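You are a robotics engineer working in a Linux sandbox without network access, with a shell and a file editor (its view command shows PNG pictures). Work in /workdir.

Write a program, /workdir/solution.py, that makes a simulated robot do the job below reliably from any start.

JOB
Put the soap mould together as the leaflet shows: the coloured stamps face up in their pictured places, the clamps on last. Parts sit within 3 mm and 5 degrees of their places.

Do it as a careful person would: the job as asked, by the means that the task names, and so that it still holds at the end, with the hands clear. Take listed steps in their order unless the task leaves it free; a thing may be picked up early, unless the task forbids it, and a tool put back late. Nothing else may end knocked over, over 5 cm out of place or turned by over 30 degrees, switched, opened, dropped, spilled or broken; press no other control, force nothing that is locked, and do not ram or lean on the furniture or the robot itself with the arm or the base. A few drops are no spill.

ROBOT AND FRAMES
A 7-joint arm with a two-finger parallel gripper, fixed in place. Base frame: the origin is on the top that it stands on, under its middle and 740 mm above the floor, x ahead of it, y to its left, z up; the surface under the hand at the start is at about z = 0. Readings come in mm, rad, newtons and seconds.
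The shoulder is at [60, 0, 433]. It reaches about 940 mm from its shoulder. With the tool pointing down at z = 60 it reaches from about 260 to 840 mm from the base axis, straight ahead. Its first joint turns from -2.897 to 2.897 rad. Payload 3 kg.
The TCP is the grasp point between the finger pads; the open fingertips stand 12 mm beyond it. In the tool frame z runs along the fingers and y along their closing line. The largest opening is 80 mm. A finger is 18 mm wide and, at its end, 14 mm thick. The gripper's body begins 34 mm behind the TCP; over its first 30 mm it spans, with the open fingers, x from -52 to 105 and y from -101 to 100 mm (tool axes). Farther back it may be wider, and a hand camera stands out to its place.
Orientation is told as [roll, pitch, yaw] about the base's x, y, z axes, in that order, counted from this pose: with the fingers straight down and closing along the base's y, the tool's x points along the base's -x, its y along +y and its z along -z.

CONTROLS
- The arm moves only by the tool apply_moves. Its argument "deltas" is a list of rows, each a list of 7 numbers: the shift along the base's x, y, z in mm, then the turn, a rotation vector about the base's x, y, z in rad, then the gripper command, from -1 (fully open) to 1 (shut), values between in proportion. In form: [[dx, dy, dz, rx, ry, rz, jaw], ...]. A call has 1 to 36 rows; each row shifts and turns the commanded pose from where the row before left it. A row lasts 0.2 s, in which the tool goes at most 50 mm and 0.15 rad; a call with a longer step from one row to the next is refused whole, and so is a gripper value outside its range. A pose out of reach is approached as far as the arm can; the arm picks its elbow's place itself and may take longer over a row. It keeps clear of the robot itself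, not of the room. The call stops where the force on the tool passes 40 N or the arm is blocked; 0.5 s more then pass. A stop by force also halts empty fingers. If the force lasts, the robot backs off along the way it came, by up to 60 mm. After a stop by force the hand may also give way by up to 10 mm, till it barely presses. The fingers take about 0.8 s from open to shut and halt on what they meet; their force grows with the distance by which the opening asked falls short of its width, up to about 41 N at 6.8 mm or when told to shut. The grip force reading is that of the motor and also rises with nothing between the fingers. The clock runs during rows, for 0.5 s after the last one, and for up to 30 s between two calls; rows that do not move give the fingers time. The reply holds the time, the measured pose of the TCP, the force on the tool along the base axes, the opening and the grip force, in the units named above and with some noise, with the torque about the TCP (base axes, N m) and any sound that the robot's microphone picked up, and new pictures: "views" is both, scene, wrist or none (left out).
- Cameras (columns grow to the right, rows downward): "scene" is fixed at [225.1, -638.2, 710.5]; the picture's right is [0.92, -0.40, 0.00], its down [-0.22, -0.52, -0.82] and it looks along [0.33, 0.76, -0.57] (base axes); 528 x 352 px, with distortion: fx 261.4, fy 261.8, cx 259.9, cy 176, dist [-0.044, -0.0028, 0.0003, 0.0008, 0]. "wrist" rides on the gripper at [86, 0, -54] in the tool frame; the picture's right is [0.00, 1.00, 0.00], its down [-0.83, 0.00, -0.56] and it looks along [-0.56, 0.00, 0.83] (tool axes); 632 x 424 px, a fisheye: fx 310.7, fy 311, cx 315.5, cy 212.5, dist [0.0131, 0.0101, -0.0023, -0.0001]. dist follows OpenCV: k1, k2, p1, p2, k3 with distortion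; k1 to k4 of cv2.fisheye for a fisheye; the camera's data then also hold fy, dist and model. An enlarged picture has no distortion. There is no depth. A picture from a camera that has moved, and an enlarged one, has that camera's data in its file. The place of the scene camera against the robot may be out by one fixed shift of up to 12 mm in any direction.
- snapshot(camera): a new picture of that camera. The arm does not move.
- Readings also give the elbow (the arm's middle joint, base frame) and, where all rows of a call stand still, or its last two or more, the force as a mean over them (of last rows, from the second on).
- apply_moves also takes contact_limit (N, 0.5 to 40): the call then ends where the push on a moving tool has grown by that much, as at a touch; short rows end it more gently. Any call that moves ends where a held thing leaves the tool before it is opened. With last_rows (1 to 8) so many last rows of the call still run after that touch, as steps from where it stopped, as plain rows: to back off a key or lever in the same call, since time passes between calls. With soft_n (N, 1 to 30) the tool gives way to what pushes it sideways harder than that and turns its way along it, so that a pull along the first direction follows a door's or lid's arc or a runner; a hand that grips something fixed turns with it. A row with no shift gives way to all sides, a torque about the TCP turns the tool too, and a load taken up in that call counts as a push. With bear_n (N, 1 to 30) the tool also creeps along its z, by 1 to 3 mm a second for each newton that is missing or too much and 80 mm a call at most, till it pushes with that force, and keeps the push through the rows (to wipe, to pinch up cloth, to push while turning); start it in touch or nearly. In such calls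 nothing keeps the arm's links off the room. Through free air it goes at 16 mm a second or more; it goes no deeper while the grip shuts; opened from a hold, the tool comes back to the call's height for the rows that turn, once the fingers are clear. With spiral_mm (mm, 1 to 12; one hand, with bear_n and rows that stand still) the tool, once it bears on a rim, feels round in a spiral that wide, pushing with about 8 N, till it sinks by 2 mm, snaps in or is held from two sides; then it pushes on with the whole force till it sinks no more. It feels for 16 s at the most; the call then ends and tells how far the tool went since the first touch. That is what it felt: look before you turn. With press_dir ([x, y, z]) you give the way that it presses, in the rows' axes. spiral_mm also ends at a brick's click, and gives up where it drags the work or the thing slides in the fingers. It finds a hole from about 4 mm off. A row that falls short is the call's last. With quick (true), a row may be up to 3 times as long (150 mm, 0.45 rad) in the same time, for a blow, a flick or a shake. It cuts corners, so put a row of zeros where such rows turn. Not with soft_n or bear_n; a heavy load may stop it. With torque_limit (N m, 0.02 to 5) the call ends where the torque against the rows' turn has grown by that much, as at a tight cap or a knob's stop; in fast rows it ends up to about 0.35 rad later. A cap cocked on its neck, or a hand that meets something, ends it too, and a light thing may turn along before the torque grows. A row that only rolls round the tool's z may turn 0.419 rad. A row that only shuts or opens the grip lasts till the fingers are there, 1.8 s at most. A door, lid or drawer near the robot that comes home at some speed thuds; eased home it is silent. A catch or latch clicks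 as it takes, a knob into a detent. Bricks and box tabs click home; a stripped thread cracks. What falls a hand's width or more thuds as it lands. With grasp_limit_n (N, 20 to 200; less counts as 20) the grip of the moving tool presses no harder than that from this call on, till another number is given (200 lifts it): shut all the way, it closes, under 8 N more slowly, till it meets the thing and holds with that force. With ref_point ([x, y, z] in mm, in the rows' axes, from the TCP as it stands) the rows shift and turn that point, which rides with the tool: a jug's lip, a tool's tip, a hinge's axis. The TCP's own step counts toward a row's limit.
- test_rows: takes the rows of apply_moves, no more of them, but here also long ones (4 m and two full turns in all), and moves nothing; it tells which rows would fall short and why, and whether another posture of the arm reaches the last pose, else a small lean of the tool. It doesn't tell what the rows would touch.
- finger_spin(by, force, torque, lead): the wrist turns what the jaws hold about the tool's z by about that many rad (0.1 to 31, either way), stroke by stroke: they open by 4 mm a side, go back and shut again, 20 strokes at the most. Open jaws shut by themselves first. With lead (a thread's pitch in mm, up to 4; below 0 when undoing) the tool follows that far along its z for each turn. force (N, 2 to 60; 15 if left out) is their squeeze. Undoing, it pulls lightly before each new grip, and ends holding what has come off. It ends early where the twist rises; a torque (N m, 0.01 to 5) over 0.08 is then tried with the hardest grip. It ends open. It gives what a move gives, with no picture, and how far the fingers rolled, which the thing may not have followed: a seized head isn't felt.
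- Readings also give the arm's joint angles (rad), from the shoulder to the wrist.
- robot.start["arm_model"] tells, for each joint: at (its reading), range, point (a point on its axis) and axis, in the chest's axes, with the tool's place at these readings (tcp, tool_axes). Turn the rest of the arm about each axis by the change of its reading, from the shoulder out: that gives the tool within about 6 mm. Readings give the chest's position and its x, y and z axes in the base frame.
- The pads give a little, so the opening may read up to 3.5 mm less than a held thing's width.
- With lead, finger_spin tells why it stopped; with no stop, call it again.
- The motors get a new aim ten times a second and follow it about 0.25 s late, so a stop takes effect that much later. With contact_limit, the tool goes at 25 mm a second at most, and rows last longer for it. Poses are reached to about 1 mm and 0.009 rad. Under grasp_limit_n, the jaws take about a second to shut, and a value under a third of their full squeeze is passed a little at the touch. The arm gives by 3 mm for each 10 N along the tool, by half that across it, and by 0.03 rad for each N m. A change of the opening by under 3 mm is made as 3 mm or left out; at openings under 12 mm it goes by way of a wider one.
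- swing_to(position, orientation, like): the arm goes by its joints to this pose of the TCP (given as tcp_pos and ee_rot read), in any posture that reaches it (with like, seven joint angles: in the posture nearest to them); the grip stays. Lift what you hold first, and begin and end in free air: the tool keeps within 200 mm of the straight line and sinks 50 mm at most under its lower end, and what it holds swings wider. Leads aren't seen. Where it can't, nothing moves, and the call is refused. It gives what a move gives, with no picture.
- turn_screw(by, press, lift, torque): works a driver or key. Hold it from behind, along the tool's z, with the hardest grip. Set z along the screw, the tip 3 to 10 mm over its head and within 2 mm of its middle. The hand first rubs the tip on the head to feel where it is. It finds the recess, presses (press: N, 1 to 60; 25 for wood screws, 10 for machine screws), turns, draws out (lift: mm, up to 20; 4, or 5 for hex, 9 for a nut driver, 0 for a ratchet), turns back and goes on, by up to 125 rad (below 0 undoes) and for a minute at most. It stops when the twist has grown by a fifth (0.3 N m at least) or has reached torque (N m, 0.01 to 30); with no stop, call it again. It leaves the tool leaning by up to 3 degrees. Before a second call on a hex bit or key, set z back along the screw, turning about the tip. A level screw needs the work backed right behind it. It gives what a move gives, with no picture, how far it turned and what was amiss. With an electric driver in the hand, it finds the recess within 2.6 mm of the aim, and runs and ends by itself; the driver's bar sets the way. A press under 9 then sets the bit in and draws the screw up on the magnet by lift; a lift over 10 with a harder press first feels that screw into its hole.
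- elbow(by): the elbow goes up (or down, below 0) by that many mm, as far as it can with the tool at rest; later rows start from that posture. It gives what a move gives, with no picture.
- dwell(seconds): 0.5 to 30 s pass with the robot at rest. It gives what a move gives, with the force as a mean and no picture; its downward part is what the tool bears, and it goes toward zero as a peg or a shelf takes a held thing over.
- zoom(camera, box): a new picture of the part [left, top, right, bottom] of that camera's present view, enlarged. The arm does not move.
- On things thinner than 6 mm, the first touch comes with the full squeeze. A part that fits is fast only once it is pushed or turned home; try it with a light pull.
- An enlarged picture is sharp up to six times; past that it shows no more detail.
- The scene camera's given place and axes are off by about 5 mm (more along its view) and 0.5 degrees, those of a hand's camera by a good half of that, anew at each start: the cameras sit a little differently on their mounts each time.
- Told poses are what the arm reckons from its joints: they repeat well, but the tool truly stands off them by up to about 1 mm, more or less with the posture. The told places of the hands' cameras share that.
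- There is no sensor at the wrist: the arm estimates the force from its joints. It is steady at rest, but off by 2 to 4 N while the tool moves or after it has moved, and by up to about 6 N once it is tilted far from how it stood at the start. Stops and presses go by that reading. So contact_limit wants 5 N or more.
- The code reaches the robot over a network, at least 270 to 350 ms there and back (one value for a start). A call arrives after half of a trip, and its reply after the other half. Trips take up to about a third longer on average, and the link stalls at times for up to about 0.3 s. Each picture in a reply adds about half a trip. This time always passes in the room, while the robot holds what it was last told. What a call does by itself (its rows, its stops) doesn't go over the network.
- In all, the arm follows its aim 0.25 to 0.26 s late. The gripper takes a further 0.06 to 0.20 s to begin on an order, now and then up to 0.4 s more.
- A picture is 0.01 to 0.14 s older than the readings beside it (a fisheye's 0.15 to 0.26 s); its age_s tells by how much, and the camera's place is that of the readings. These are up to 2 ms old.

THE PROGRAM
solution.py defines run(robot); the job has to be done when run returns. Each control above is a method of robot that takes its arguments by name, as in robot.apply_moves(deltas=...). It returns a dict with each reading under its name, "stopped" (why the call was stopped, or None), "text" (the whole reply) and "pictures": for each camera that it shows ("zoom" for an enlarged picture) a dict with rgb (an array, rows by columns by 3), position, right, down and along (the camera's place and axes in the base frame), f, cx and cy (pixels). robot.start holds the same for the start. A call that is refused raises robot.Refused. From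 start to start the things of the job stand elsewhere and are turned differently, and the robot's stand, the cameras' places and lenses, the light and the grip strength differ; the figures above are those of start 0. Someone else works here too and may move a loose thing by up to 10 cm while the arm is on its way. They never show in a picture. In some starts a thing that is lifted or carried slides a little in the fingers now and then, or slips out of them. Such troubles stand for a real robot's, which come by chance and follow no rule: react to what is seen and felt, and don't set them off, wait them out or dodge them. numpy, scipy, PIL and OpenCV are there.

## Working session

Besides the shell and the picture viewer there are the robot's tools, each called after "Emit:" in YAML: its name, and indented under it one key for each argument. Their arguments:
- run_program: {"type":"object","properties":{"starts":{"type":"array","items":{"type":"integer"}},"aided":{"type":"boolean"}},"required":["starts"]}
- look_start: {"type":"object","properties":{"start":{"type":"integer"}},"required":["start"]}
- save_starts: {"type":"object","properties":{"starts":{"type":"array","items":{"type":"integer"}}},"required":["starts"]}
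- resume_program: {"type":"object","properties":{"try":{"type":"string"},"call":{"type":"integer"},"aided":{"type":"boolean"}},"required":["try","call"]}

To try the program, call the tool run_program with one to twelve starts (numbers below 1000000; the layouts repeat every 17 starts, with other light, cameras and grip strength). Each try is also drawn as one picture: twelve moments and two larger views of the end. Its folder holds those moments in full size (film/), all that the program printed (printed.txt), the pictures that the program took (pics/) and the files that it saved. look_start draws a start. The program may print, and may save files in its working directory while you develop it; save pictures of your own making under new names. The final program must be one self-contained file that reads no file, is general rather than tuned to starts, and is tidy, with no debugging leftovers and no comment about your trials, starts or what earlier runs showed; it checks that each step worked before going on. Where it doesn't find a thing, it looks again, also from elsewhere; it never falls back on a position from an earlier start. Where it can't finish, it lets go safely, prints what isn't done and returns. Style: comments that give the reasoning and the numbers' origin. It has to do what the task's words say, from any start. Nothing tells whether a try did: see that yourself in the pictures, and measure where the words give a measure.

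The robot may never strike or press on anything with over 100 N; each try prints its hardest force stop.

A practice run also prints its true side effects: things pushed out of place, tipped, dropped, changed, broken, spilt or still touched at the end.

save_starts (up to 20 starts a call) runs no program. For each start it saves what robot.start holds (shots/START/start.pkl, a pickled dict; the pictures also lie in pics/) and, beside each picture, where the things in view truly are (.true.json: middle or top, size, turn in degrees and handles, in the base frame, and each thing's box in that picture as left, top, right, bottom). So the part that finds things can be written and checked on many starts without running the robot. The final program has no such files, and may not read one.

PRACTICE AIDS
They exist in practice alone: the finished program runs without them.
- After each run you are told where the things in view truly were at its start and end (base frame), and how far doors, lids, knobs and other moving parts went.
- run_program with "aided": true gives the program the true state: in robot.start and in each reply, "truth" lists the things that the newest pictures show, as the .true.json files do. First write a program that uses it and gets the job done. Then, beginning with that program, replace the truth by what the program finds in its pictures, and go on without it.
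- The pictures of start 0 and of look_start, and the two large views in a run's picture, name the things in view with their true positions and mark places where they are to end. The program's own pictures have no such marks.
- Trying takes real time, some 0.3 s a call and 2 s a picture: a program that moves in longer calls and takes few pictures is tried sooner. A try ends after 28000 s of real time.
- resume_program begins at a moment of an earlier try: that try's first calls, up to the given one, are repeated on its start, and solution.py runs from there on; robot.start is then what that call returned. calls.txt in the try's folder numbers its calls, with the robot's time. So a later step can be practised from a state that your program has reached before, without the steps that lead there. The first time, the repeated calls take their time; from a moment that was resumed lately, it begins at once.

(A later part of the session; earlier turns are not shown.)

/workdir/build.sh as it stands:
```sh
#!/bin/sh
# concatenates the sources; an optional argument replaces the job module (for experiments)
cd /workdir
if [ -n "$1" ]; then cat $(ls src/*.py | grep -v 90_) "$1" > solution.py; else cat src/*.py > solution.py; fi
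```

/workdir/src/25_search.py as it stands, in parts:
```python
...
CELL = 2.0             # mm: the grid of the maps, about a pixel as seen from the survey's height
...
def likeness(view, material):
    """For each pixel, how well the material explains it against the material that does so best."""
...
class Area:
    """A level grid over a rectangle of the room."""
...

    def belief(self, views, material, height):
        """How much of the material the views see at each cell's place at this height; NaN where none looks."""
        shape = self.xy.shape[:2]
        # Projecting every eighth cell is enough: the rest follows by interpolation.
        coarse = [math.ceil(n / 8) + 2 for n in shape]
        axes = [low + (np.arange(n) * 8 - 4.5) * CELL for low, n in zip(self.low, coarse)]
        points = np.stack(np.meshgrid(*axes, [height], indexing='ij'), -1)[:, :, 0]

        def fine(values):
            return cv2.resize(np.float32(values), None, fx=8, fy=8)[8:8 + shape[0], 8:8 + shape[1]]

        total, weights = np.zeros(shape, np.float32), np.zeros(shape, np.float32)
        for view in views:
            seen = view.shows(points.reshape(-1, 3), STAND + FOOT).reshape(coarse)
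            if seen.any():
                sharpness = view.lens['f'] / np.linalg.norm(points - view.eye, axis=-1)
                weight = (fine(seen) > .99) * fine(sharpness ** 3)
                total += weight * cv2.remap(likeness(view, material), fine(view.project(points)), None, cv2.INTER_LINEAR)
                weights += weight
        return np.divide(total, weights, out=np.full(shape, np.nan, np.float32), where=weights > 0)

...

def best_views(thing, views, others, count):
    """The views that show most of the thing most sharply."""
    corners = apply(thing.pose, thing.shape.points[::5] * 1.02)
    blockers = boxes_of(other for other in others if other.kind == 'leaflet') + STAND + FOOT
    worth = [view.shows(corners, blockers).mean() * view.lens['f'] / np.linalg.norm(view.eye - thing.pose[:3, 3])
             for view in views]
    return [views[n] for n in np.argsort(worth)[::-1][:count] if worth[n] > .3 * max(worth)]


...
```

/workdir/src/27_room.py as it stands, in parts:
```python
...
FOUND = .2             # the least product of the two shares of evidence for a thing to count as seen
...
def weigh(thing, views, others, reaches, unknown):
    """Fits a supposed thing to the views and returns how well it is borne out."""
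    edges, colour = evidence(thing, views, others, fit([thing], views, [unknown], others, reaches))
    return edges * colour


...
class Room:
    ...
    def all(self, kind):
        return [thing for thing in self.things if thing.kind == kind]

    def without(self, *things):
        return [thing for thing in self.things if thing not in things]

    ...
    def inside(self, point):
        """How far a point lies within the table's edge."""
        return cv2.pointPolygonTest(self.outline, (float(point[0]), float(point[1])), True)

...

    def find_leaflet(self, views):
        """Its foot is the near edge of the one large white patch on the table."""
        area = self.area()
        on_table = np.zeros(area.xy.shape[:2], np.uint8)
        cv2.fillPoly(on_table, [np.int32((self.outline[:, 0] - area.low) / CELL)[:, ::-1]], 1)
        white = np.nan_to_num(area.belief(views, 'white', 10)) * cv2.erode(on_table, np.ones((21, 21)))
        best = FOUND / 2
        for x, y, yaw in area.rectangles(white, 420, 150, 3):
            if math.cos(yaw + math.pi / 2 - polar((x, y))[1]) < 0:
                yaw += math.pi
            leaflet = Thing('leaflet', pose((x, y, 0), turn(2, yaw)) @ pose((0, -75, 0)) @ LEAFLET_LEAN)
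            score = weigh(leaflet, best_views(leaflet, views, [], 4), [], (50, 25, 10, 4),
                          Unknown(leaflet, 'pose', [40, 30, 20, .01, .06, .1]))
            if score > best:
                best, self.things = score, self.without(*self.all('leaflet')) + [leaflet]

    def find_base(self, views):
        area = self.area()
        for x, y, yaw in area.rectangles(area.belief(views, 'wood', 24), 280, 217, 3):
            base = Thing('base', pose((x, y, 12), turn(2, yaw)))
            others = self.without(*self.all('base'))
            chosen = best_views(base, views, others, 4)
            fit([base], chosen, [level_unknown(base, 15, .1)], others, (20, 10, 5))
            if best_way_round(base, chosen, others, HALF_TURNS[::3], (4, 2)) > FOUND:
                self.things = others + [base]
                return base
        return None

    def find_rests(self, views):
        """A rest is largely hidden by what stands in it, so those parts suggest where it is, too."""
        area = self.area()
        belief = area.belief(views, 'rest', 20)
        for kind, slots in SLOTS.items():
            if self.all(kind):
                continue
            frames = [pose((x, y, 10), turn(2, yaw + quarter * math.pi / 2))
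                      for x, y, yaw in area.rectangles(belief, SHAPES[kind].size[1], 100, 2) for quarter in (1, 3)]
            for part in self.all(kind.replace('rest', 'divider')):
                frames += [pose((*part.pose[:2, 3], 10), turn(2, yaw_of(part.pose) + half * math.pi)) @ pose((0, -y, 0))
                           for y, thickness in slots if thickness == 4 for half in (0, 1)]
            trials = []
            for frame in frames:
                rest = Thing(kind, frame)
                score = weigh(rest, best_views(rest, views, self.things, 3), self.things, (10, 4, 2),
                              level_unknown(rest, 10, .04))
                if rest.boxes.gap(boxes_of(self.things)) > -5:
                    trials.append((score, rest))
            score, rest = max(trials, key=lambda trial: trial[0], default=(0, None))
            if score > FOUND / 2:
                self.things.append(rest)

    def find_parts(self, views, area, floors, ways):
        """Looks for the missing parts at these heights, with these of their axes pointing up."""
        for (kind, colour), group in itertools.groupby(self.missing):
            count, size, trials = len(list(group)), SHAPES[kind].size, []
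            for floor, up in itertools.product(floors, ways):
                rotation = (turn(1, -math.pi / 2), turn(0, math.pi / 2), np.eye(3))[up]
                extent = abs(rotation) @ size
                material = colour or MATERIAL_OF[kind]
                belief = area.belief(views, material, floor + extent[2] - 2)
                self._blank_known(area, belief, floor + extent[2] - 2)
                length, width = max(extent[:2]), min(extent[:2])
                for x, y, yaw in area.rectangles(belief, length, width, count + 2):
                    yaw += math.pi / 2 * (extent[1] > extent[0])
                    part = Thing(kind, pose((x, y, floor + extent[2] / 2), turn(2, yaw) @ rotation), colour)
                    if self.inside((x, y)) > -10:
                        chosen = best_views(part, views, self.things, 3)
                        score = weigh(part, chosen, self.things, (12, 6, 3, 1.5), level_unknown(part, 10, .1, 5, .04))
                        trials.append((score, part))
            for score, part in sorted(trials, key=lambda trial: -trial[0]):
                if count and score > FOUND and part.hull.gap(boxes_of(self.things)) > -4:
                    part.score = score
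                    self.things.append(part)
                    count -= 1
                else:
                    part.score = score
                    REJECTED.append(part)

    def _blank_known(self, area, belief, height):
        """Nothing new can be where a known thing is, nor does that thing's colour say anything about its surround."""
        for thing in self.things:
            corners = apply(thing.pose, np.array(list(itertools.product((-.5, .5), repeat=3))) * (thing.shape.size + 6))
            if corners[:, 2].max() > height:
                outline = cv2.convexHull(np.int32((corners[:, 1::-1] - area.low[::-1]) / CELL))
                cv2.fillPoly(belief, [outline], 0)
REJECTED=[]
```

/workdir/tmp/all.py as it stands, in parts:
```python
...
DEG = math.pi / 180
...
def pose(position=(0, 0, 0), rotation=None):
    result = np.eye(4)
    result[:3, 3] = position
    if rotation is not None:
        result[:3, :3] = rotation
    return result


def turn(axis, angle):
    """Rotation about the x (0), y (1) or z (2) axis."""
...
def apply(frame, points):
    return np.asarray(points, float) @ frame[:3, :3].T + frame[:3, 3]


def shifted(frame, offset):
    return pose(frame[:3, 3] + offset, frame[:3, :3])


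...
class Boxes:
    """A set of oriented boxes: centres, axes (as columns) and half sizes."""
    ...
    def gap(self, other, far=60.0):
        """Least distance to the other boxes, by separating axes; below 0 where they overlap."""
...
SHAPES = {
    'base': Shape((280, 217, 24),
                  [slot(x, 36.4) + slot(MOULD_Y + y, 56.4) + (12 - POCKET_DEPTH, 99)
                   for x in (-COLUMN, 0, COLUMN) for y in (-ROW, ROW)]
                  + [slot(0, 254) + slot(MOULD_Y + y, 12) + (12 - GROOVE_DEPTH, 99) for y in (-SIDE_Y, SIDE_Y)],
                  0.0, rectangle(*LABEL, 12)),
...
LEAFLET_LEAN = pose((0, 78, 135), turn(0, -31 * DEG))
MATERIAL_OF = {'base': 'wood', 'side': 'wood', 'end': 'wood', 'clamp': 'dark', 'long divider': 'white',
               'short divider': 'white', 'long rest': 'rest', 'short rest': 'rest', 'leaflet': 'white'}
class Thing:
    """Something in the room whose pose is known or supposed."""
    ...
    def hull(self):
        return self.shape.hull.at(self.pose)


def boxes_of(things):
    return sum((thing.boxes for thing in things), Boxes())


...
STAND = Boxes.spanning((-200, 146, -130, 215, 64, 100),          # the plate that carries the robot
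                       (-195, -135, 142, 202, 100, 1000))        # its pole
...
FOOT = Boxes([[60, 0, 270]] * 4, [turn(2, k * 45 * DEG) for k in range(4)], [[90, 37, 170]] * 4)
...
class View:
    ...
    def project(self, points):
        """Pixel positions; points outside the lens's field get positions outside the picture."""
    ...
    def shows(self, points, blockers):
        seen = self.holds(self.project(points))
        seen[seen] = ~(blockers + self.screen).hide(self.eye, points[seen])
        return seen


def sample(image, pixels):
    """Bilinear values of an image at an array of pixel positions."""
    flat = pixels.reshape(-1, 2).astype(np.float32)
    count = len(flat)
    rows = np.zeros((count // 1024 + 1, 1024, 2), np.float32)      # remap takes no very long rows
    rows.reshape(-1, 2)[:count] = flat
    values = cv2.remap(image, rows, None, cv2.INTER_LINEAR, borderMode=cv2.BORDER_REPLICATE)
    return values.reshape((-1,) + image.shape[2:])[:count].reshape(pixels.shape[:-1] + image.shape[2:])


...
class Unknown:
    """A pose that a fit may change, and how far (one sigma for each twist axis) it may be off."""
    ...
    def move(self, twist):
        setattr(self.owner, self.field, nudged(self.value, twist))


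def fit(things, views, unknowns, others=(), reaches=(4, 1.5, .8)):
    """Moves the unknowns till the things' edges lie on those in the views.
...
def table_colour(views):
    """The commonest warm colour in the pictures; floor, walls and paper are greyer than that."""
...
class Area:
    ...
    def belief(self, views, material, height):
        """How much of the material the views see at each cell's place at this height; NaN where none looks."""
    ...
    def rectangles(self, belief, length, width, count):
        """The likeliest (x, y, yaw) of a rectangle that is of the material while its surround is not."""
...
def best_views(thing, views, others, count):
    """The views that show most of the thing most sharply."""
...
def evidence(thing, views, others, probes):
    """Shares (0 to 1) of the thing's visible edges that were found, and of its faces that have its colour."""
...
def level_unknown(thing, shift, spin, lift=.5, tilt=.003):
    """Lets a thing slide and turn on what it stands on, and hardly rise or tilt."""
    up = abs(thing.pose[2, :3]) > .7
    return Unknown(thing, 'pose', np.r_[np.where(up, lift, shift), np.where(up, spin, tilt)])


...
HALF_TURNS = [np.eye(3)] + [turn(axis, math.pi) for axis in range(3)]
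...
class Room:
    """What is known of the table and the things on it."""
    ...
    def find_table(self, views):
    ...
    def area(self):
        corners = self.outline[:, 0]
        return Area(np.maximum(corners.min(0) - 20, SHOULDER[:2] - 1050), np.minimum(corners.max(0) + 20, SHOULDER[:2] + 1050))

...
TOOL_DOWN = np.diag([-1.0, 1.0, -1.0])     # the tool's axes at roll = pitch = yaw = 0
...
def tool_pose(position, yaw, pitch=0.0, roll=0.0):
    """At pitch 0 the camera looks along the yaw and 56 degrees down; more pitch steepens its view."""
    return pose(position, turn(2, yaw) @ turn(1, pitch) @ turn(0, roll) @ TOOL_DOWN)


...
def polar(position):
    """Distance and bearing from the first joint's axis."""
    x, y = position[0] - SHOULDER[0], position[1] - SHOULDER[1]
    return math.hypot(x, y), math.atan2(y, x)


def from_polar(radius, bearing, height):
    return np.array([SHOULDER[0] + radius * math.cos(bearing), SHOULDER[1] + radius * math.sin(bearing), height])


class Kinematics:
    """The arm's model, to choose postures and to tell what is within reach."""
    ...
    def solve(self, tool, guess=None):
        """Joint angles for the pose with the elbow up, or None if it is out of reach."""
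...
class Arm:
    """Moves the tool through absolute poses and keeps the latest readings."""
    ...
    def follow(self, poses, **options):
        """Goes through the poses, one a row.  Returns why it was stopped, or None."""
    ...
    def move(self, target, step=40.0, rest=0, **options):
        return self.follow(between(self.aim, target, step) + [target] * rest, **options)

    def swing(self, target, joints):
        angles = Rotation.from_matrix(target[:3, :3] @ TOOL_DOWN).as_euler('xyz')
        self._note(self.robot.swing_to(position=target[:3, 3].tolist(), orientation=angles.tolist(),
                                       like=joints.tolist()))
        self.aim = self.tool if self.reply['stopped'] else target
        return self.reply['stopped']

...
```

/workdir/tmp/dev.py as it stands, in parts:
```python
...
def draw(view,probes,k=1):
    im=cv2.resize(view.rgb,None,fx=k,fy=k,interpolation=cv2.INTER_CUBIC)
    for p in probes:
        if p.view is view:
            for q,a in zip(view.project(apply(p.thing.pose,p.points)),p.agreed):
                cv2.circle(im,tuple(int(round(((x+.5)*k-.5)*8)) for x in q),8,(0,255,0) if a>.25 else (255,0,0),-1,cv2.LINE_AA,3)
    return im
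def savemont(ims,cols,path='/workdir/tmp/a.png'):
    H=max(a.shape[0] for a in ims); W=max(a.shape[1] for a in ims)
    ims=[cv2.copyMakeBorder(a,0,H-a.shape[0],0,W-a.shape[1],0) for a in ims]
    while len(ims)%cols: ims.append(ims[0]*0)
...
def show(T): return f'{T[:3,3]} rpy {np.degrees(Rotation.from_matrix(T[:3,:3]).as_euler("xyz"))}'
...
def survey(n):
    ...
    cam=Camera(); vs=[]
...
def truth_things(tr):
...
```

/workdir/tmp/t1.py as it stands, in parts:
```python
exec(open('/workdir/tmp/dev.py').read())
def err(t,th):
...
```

```bash
cd /workdir && cat > tmp/t2.py <<'E'
exec(open('/workdir/tmp/dev.py').read())
for n in (17,31,27):
    vs,tr,st=survey(n); th=truth_things(tr); cam=vs[0].camera; cam.table=table_colour(vs)
    R=Room(); R.find_table(vs); A=R.area(); T=[t for t in th if t.kind=='base'][0]
    x,y,yaw=A.rectangles(A.belief(vs,'wood',24),280,217,3)[0]; print(x,y,yaw/DEG,show(T.pose))
    b=Thing('base',pose((x,y,12),turn(2,yaw))); ch=best_views(b,vs,[],4); print([vs.index(v) for v in ch])
    for r in (20,10,5):
        fit([b],ch,[level_unknown(b,15,.1)],[],(r,)); print(r,show(b.pose))
    for rot in HALF_TURNS[::3]:
        t=Thing('base',b.pose@pose(rotation=rot)); pr=fit([t],ch,[level_unknown(t,3,.02,1,.01)],[],(4,2)); print(evidence(t,ch,[],pr),show(t.pose))
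    pr=fit([T],ch,[level_unknown(T,3,.02,1,.01)],[],(4,2)); print('truth',evidence(T,ch,[],pr),show(T.pose))
    pr=fit([T],ch,[level_unknown(T,3,.02,1,.01),Unknown(cam,'offset',[2,2,2,.005,.005,.005])],[],(4,2)); print('truth+cam',evidence(T,ch,[],pr),show(T.pose),show(cam.offset))
savemont([draw(v,pr) for v in ch],2)
E
python3 tmp/t2.py | sed 's/np.float64//g'
```

```text
286.0 200.0 90.00000000000001 [285. 200.  12.] rpy [  0.   0. -90.]
[1, 0, 2]
20 [294.06 194.36   8.99] rpy [ 0.75  0.04 89.93]
10 [294.99 192.92  12.3 ] rpy [ 0.77  0.15 89.78]
5 [295.29 192.73  13.81] rpy [ 0.7   0.2  89.77]
((0.46662669863265127), (0.908237758728417)) [295.2  192.61  14.76] rpy [ 0.76  0.66 89.65]
((0.3066272096727081), (0.9100455206588152)) [295.28 192.58  14.27] rpy [ -1.05  -0.89 -89.97]
truth ((0.4201343256437804), (0.926354131041617)) [288.   197.43  12.32] rpy [  1.76   0.09 -90.23]
truth+cam ((0.5630155730658332), (0.9189847468508646)) [285.51 197.08  12.33] rpy [ -0.48  -0.19 -90.28] [-0.27  0.69  0.48] rpy [0.28 0.39 0.15]
310.0 196.0 90.00000000000001 [285. 200.  12.] rpy [  0.   0. -90.]
[1, 2, 0]
20 [311.39 199.34  11.16] rpy [ 0.06  0.41 90.28]
10 [312.04 199.52  11.67] rpy [-0.08  0.3  89.99]
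5 [312.04 199.97  11.55] rpy [-0.15  0.25 89.99]
((0.30774641378226925), (0.7591248632237179)) [312.01 200.19  11.45] rpy [-0.31  0.03 89.99]
((0.2222409170745739), (0.749606346600129)) [311.45 200.31   9.48] rpy [ -0.12   0.   -90.1 ]
truth ((0.4950487719981027), (0.9283713810767307)) [285.88 200.45  12.11] rpy [ -0.23  -0.47 -90.09]
truth+cam ((0.5281601659415699), (0.9255887009279092)) [283.03 199.37  12.78] rpy [ -1.1   -0.2  -90.04] [-0.06 -2.53  1.82] rpy [0.13 0.13 0.09]
306.0 96.0 90.00000000000001 [285. 100.  12.] rpy [  0.   0. -90.]
[1, 2, 0, 3]
20 [301.89  96.67  14.58] rpy [ 0.3   0.4  90.44]
10 [302.58  96.63  14.79] rpy [ 0.33  0.53 90.66]
5 [303.25  96.53  14.85] rpy [ 0.33  0.68 90.52]
((0.2857108544803411), (0.7450104562238804)) [303.54  96.51  15.23] rpy [ 0.09  1.14 90.39]
((0.2885088741876891), (0.7573134081078042)) [303.05  96.49  15.19] rpy [ -0.11  -1.04 -89.58]
truth ((0.4192790372685915), (0.9618657367038048)) [284.28  96.49  13.78] rpy [  0.7    0.56 -89.78]
truth+cam ((0.5768458456963557), (0.9647095059300977)) [283.47  99.34  13.53] rpy [ -0.32  -0.01 -90.01] [ 1.71  1.61 -0.39] rpy [-0.12 -0.06  0.33]
```

View /workdir/tmp/a.png

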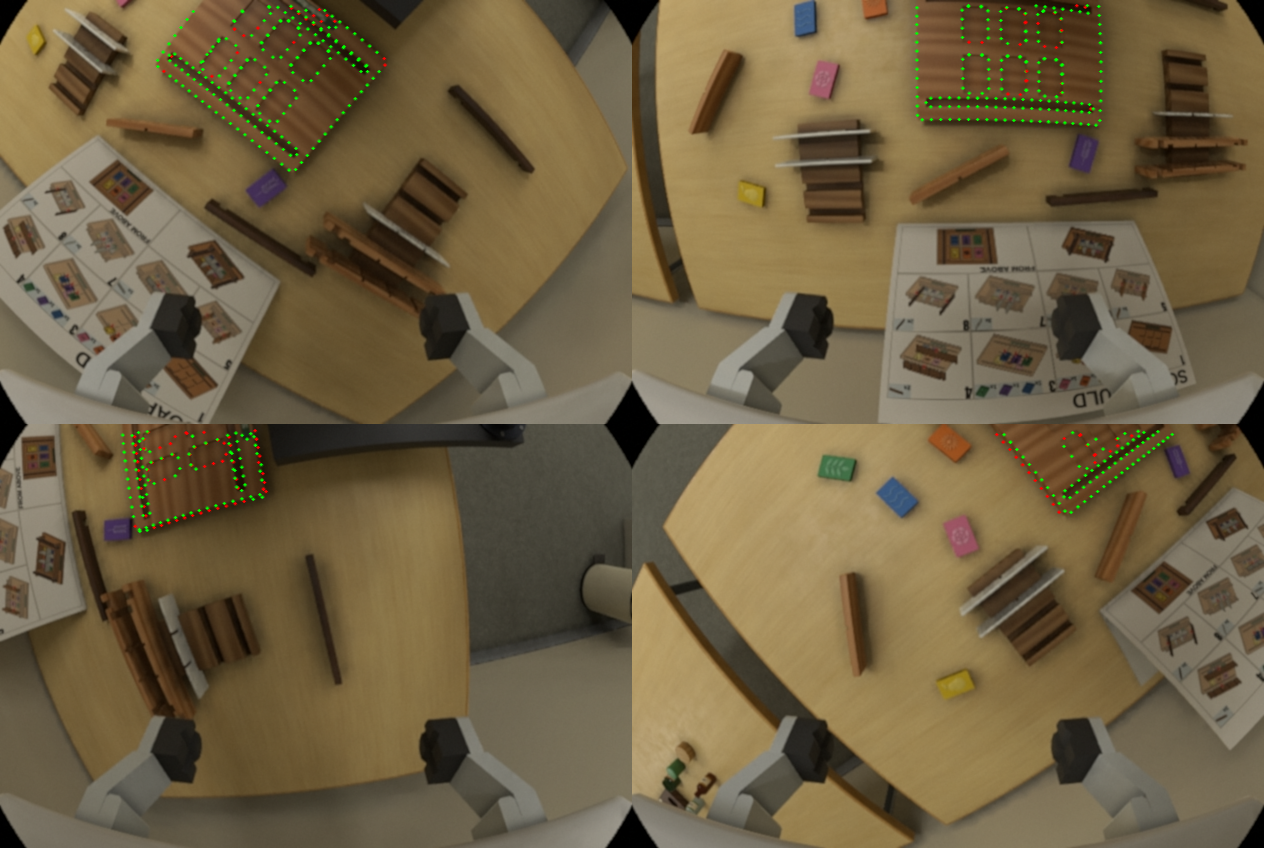

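```bash
cd /workdir
cat > tmp/t2.py <<'E'
exec(open('/workdir/tmp/dev.py').read())
vs,tr,st=survey(21)
K=Kinematics(st)
for z in (10,60,130,200,260):
    q=None
    for r in range(400,100,-5):
        T=tool_pose(from_polar(r,.3,z),.3); q2=K.solve(T,q); 
        if q2 is None: break
        q=q2
    print(z,r+5,q)
print(K.solve(tool_pose(from_polar(220,.3,60),.3)))
E
python3 tmp/t2.py
```

```text
10 250 [ 0.3   0.82 -0.    2.86 -0.   -0.53  0.  ]
60 230 [ 0.58  0.65 -0.34  3.   -0.42 -0.51  0.38]
130 225 [ 1.13  0.5  -1.07  3.   -1.34 -0.44  1.13]
200 315 [ 0.3  -0.11  0.    2.99 -0.    0.26  0.  ]
260 315 [ 0.3  -0.37  0.    2.98 -0.    0.53  0.  ]
None
```

```bash
cd /workdir && python3 - <<'E'
s=open('src/25_search.py').read()
a=s.index("    def belief(self"); b=s.index("def best_views")
s=s[:a]+'''    def belief(self, views, material, height, blockers=Boxes()):
        """How much of the material the views see over each cell at this height; NaN where none looks."""
        shape = self.xy.shape[:2]
        # Projecting every eighth cell is enough: the rest follows by interpolation.
        coarse = [math.ceil(n / 8) + 2 for n in shape]
        axes = [low + (np.arange(n) * 8 - 4.5) * CELL for low, n in zip(self.low, coarse)]
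        points = np.stack(np.meshgrid(*axes, [height], indexing='ij'), -1)[:, :, 0]

        def fine(values):
            return cv2.resize(np.float32(values), None, fx=8, fy=8)[8:8 + shape[0], 8:8 + shape[1]]

        total, weights = np.zeros(shape, np.float32), np.zeros(shape, np.float32)
        for view in views:
            seen = view.shows(points.reshape(-1, 3), blockers + STAND + FOOT).reshape(coarse)
            if seen.any():
                sharpness = view.lens['f'] / np.linalg.norm(points - view.eye, axis=-1)
                weight = (fine(seen) > .7) * fine(sharpness ** 3)
                total += weight * cv2.remap(likeness(view, material), fine(view.project(points)), None, cv2.INTER_LINEAR)
                weights += weight
        return np.divide(total, weights, out=np.full(shape, np.nan, np.float32), where=weights > 0)

    def mask(self, corners):
        """1 within the convex outline of the corners."""
        result = np.zeros(self.xy.shape[:2], np.uint8)
        return cv2.fillConvexPoly(result, cv2.convexHull(np.int32((corners[:, 1::-1] - self.low[::-1]) / CELL)), 1)

    def rectangles(self, belief, length, width, count):
        """The likeliest rectangles of the material with none of it round them, as (x, y, yaw, score)."""
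        known = np.nan_to_num(belief, nan=.3)
        stride = int(np.clip(width / CELL / 3, 1, 8))
        places = self.low + np.argwhere(cv2.blur(known, (stride, stride))[::stride, ::stride] > .4) * stride * CELL
        if not len(places):
            return []

        def scores(centres, yaw, slack):
            """Belief just inside the outline less that just outside; slack is how far off the outline may be."""
            along, across = np.linspace(-.5, .5, 12), np.linspace(-.5, .5, 2 + int(min(width // 20, 6)))
            long, wide = length - 2 * slack, max(width - 2 * slack, 0)
            groups = (([(u * long, v * wide) for u in along for v in across], .8),
                      ([(s * long / 2, v * wide) for s in (-1, 1) for v in across], .2),
                      ([(u * long, s * (width / 2 + slack + 2)) for u in along for s in (-1, 1)], -.4),
                      ([(s * (length / 2 + slack + 2), v * wide) for s in (-1, 1) for v in across], -.3))
            points = np.concatenate([group for group, _ in groups]) @ turn(2, yaw)[:2, :2].T
            weights = np.concatenate([np.full(len(group), share / len(group)) for group, share in groups])
            return sample(known, ((centres[:, None] + points - self.low) / CELL)[..., ::-1]) @ weights

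        places, yaw_step = places[::len(places) // 4000 + 1], min(6 * DEG, max(width, 8) / length * .8)
        yaws = np.arange(0, math.pi, yaw_step)
        table = np.array([scores(places, yaw, 2 + stride * CELL / 2) for yaw in yaws])
        best, found = table.max(0), []
        while len(found) < count and best.max() > .25:
            place, yaw = places[best.argmax()], yaws[table[:, best.argmax()].argmax()]
            offset = abs((places - place) @ turn(2, yaw)[:2, :2])
            best[(offset[:, 0] < length * .4) & (offset[:, 1] < max(width * .6, 12))] = 0
            for scale in (1, .5, .25):
                step = scale * max(stride * CELL / 2, 3)
                near = place + step * np.array(list(itertools.product(range(-2, 3), repeat=2)))
                turned = yaw + scale * yaw_step * np.linspace(-1, 1, 5)
                local = np.array([scores(near, angle, 2 + step / 2) for angle in turned])
                i, j = np.unravel_index(local.argmax(), local.shape)
                place, yaw = near[j], turned[i]
            found.append((*place, yaw, local.max()))
        return found


'''+s[b:]
s=s.replace("""    values = cv2.remap(image, rows""","""    values = cv2.remap(image, rows""")
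open('src/25_search.py','w').write(s)

s=open('src/27_room.py').read()
a=s.index("    def find_leaflet"); b=s.index("    def find_rests")
s=s[:a]+'''    def find_leaflet(self, views):
        """Its foot is the near edge of the one large white patch on the table."""
        area = self.area()
        on_table = cv2.erode(area.mask(self.outline[:, 0]), np.ones((21, 21))) > 0
        white = np.where(on_table, area.belief(views, 'white', 10), np.nan)
        white = cv2.morphologyEx(np.nan_to_num(white, nan=.35), cv2.MORPH_CLOSE, np.ones((25, 25)))
        best = FOUND
        for x, y, yaw, _ in area.rectangles(white, 425, 40, 5):
            if math.cos(yaw + math.pi / 2 - polar((x, y))[1]) < 0:
                yaw += math.pi
            leaflet = Thing('leaflet', pose((x, y, 0), turn(2, yaw)) @ pose((0, -20, 0)) @ LEAFLET_LEAN)
            score = weigh(leaflet, best_views(leaflet, views, [], 4), [], (20, 10, 5),
                          Unknown(leaflet, 'pose', [15, 15, 8, .01, .03, .05]))
            if score > best:
                best, self.things = score, self.without(*self.all('leaflet')) + [leaflet]

    def find_base(self, views):
        area, others = self.area(), self.without(*self.all('base'))
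        belief = area.belief(views, 'wood', 22, boxes_of(self.all('leaflet')))
        # Closing fills the dark grooves and the label.
        belief = cv2.morphologyEx(np.nan_to_num(belief, nan=.6), cv2.MORPH_CLOSE, np.ones((11, 11)))
        best, found = FOUND, None
        for (x, y, yaw, _), half in itertools.product(area.rectangles(belief, 280, 217, 2), (0, math.pi)):
            base = Thing('base', pose((x, y, 12), turn(2, yaw + half)))
            score = weigh(base, best_views(base, views, others, 4), others, (8, 4, 2), level_unknown(base, 6, .03))
            if score > best:
                best, found = score, base
        if found:
            self.things = others + [found]
        return found

'''+s[b:]
s=s.replace("for x, y, yaw in area.rectangles(belief, SHAPES","for x, y, yaw, _ in area.rectangles(belief, SHAPES")
s=s.replace("area.belief(views, 'rest', 20)","area.belief(views, 'rest', 20, boxes_of(self.all('leaflet')))")
a=s.index("    def find_parts")
s=s[:a]+'''    def find_parts(self, views, area, floors, ways):
        """Looks for the missing parts on floors of these heights, with these of their axes pointing up."""
        trials, missing = [], self.missing
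        for (kind, colour), floor, up in itertools.product(dict.fromkeys(missing), floors, ways):
            rotation = (turn(1, -math.pi / 2), turn(0, math.pi / 2), np.eye(3))[up]
            extent = abs(rotation) @ SHAPES[kind].size
            belief = self._footprints(views, area, colour or MATERIAL_OF[kind], floor, extent[2])
            for x, y, yaw, outline in area.rectangles(belief, max(extent[:2]), min(extent[:2]),
                                                      missing.count((kind, colour)) + 2):
                yaw += math.pi / 2 * (extent[1] > extent[0])
                part = Thing(kind, pose((x, y, floor + extent[2] / 2), turn(2, yaw) @ rotation), colour)
                if self.inside((x, y)) > -10:
                    score = weigh(part, best_views(part, views, self.things, 3), self.things, (6, 3, 1.5),
                                  level_unknown(part, 4, .03, 4, .02))
                    part.score=(score,outline)
                    trials.append((score * outline, score, part))
        for _, score, part in sorted(trials, key=lambda trial: -trial[0]):
            if score > FOUND and (part.kind, part.colour) in self.missing and part.hull.gap(boxes_of(self.things)) > -4:
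                self.things.append(part)
            else: REJECTED.append(part)

    def _footprints(self, views, area, material, floor, height):
        """Belief that a column of the material stands on each cell, where no known thing does."""
        blockers = boxes_of(self.all('leaflet'))
        belief = area.belief(views, material, floor + height - 2, blockers)
        if height > 20:
            # Seen aslant, a face looks like more top; but only the true top has the material below it, too.
            belief *= .5 + .5 * np.nan_to_num(area.belief(views, material, floor + height * .35, blockers), nan=1)
        for thing in self.things:
            corners = apply(thing.pose, np.array(list(itertools.product((-.5, .5), repeat=3))) * (thing.shape.size + 4))
            if corners[:, 2].max() > floor + height or (thing.kind == 'base' and floor < 12):
                belief[area.mask(corners) > 0] = 0
        return belief
REJECTED=[]


'''
open('src/27_room.py','w').write(s)
E
cat > tmp/job.py <<'E'
import pickle
def run(robot):
    a=Arm(robot)
    up=shifted(a.tool,[0,0,max(0,400-a.tool[2,3])]); a.move(up)
    out=[];truth={}
    P=[(360,b,38) for b in (85,50,17,-17,-50,-85)]+[(560,b,16) for b in (-60,-25,10,45,78)]
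    for r,b,p in P:
        T=tool_pose(from_polar(r,b*DEG,400),b*DEG,p*DEG)
        a.swing(T,a.model.solve(T)); a.follow([T],views='wrist')
        out.append(a.reply['pictures']['wrist'])
        for t in a.reply['truth']: truth[t['name'],tuple(t['centre'])]=t
    for t in robot.start['truth']: truth[t['name'],tuple(t['centre'])]=t
    B=np.array([t for t in truth.values() if 'base' in t['name']][0]['centre']); r,b=polar(B)
    for tw in (-90,0,90,180):
        R=turn(2,b+tw*DEG)@turn(1,14*DEG)
        for d in range(0,200,20):
            eye=B+np.array([0,0,300])-turn(2,b+tw*DEG)@np.array([70,0,0])+d*np.array([math.cos(b),math.sin(b),0])
            T=pose((0,0,0),R@TOOL_DOWN); T[:3,3]=eye-T[:3,:3]@np.array([86,0,-54]); q=a.model.solve(T)
            if q is not None and abs(q[2])<.4 and polar(T[:3,3])[0]>300: break
        try: a.swing(T,q)
        except Exception as e: print(tw,str(e)[:150]); continue
        a.follow([T],views='wrist'); out.append(a.reply['pictures']['wrist'])
    pickle.dump((out,list(truth.values()),robot.start),open('survey2.pkl','wb'))
E
./build.sh tmp/job.py
```

```text
(no output)
```

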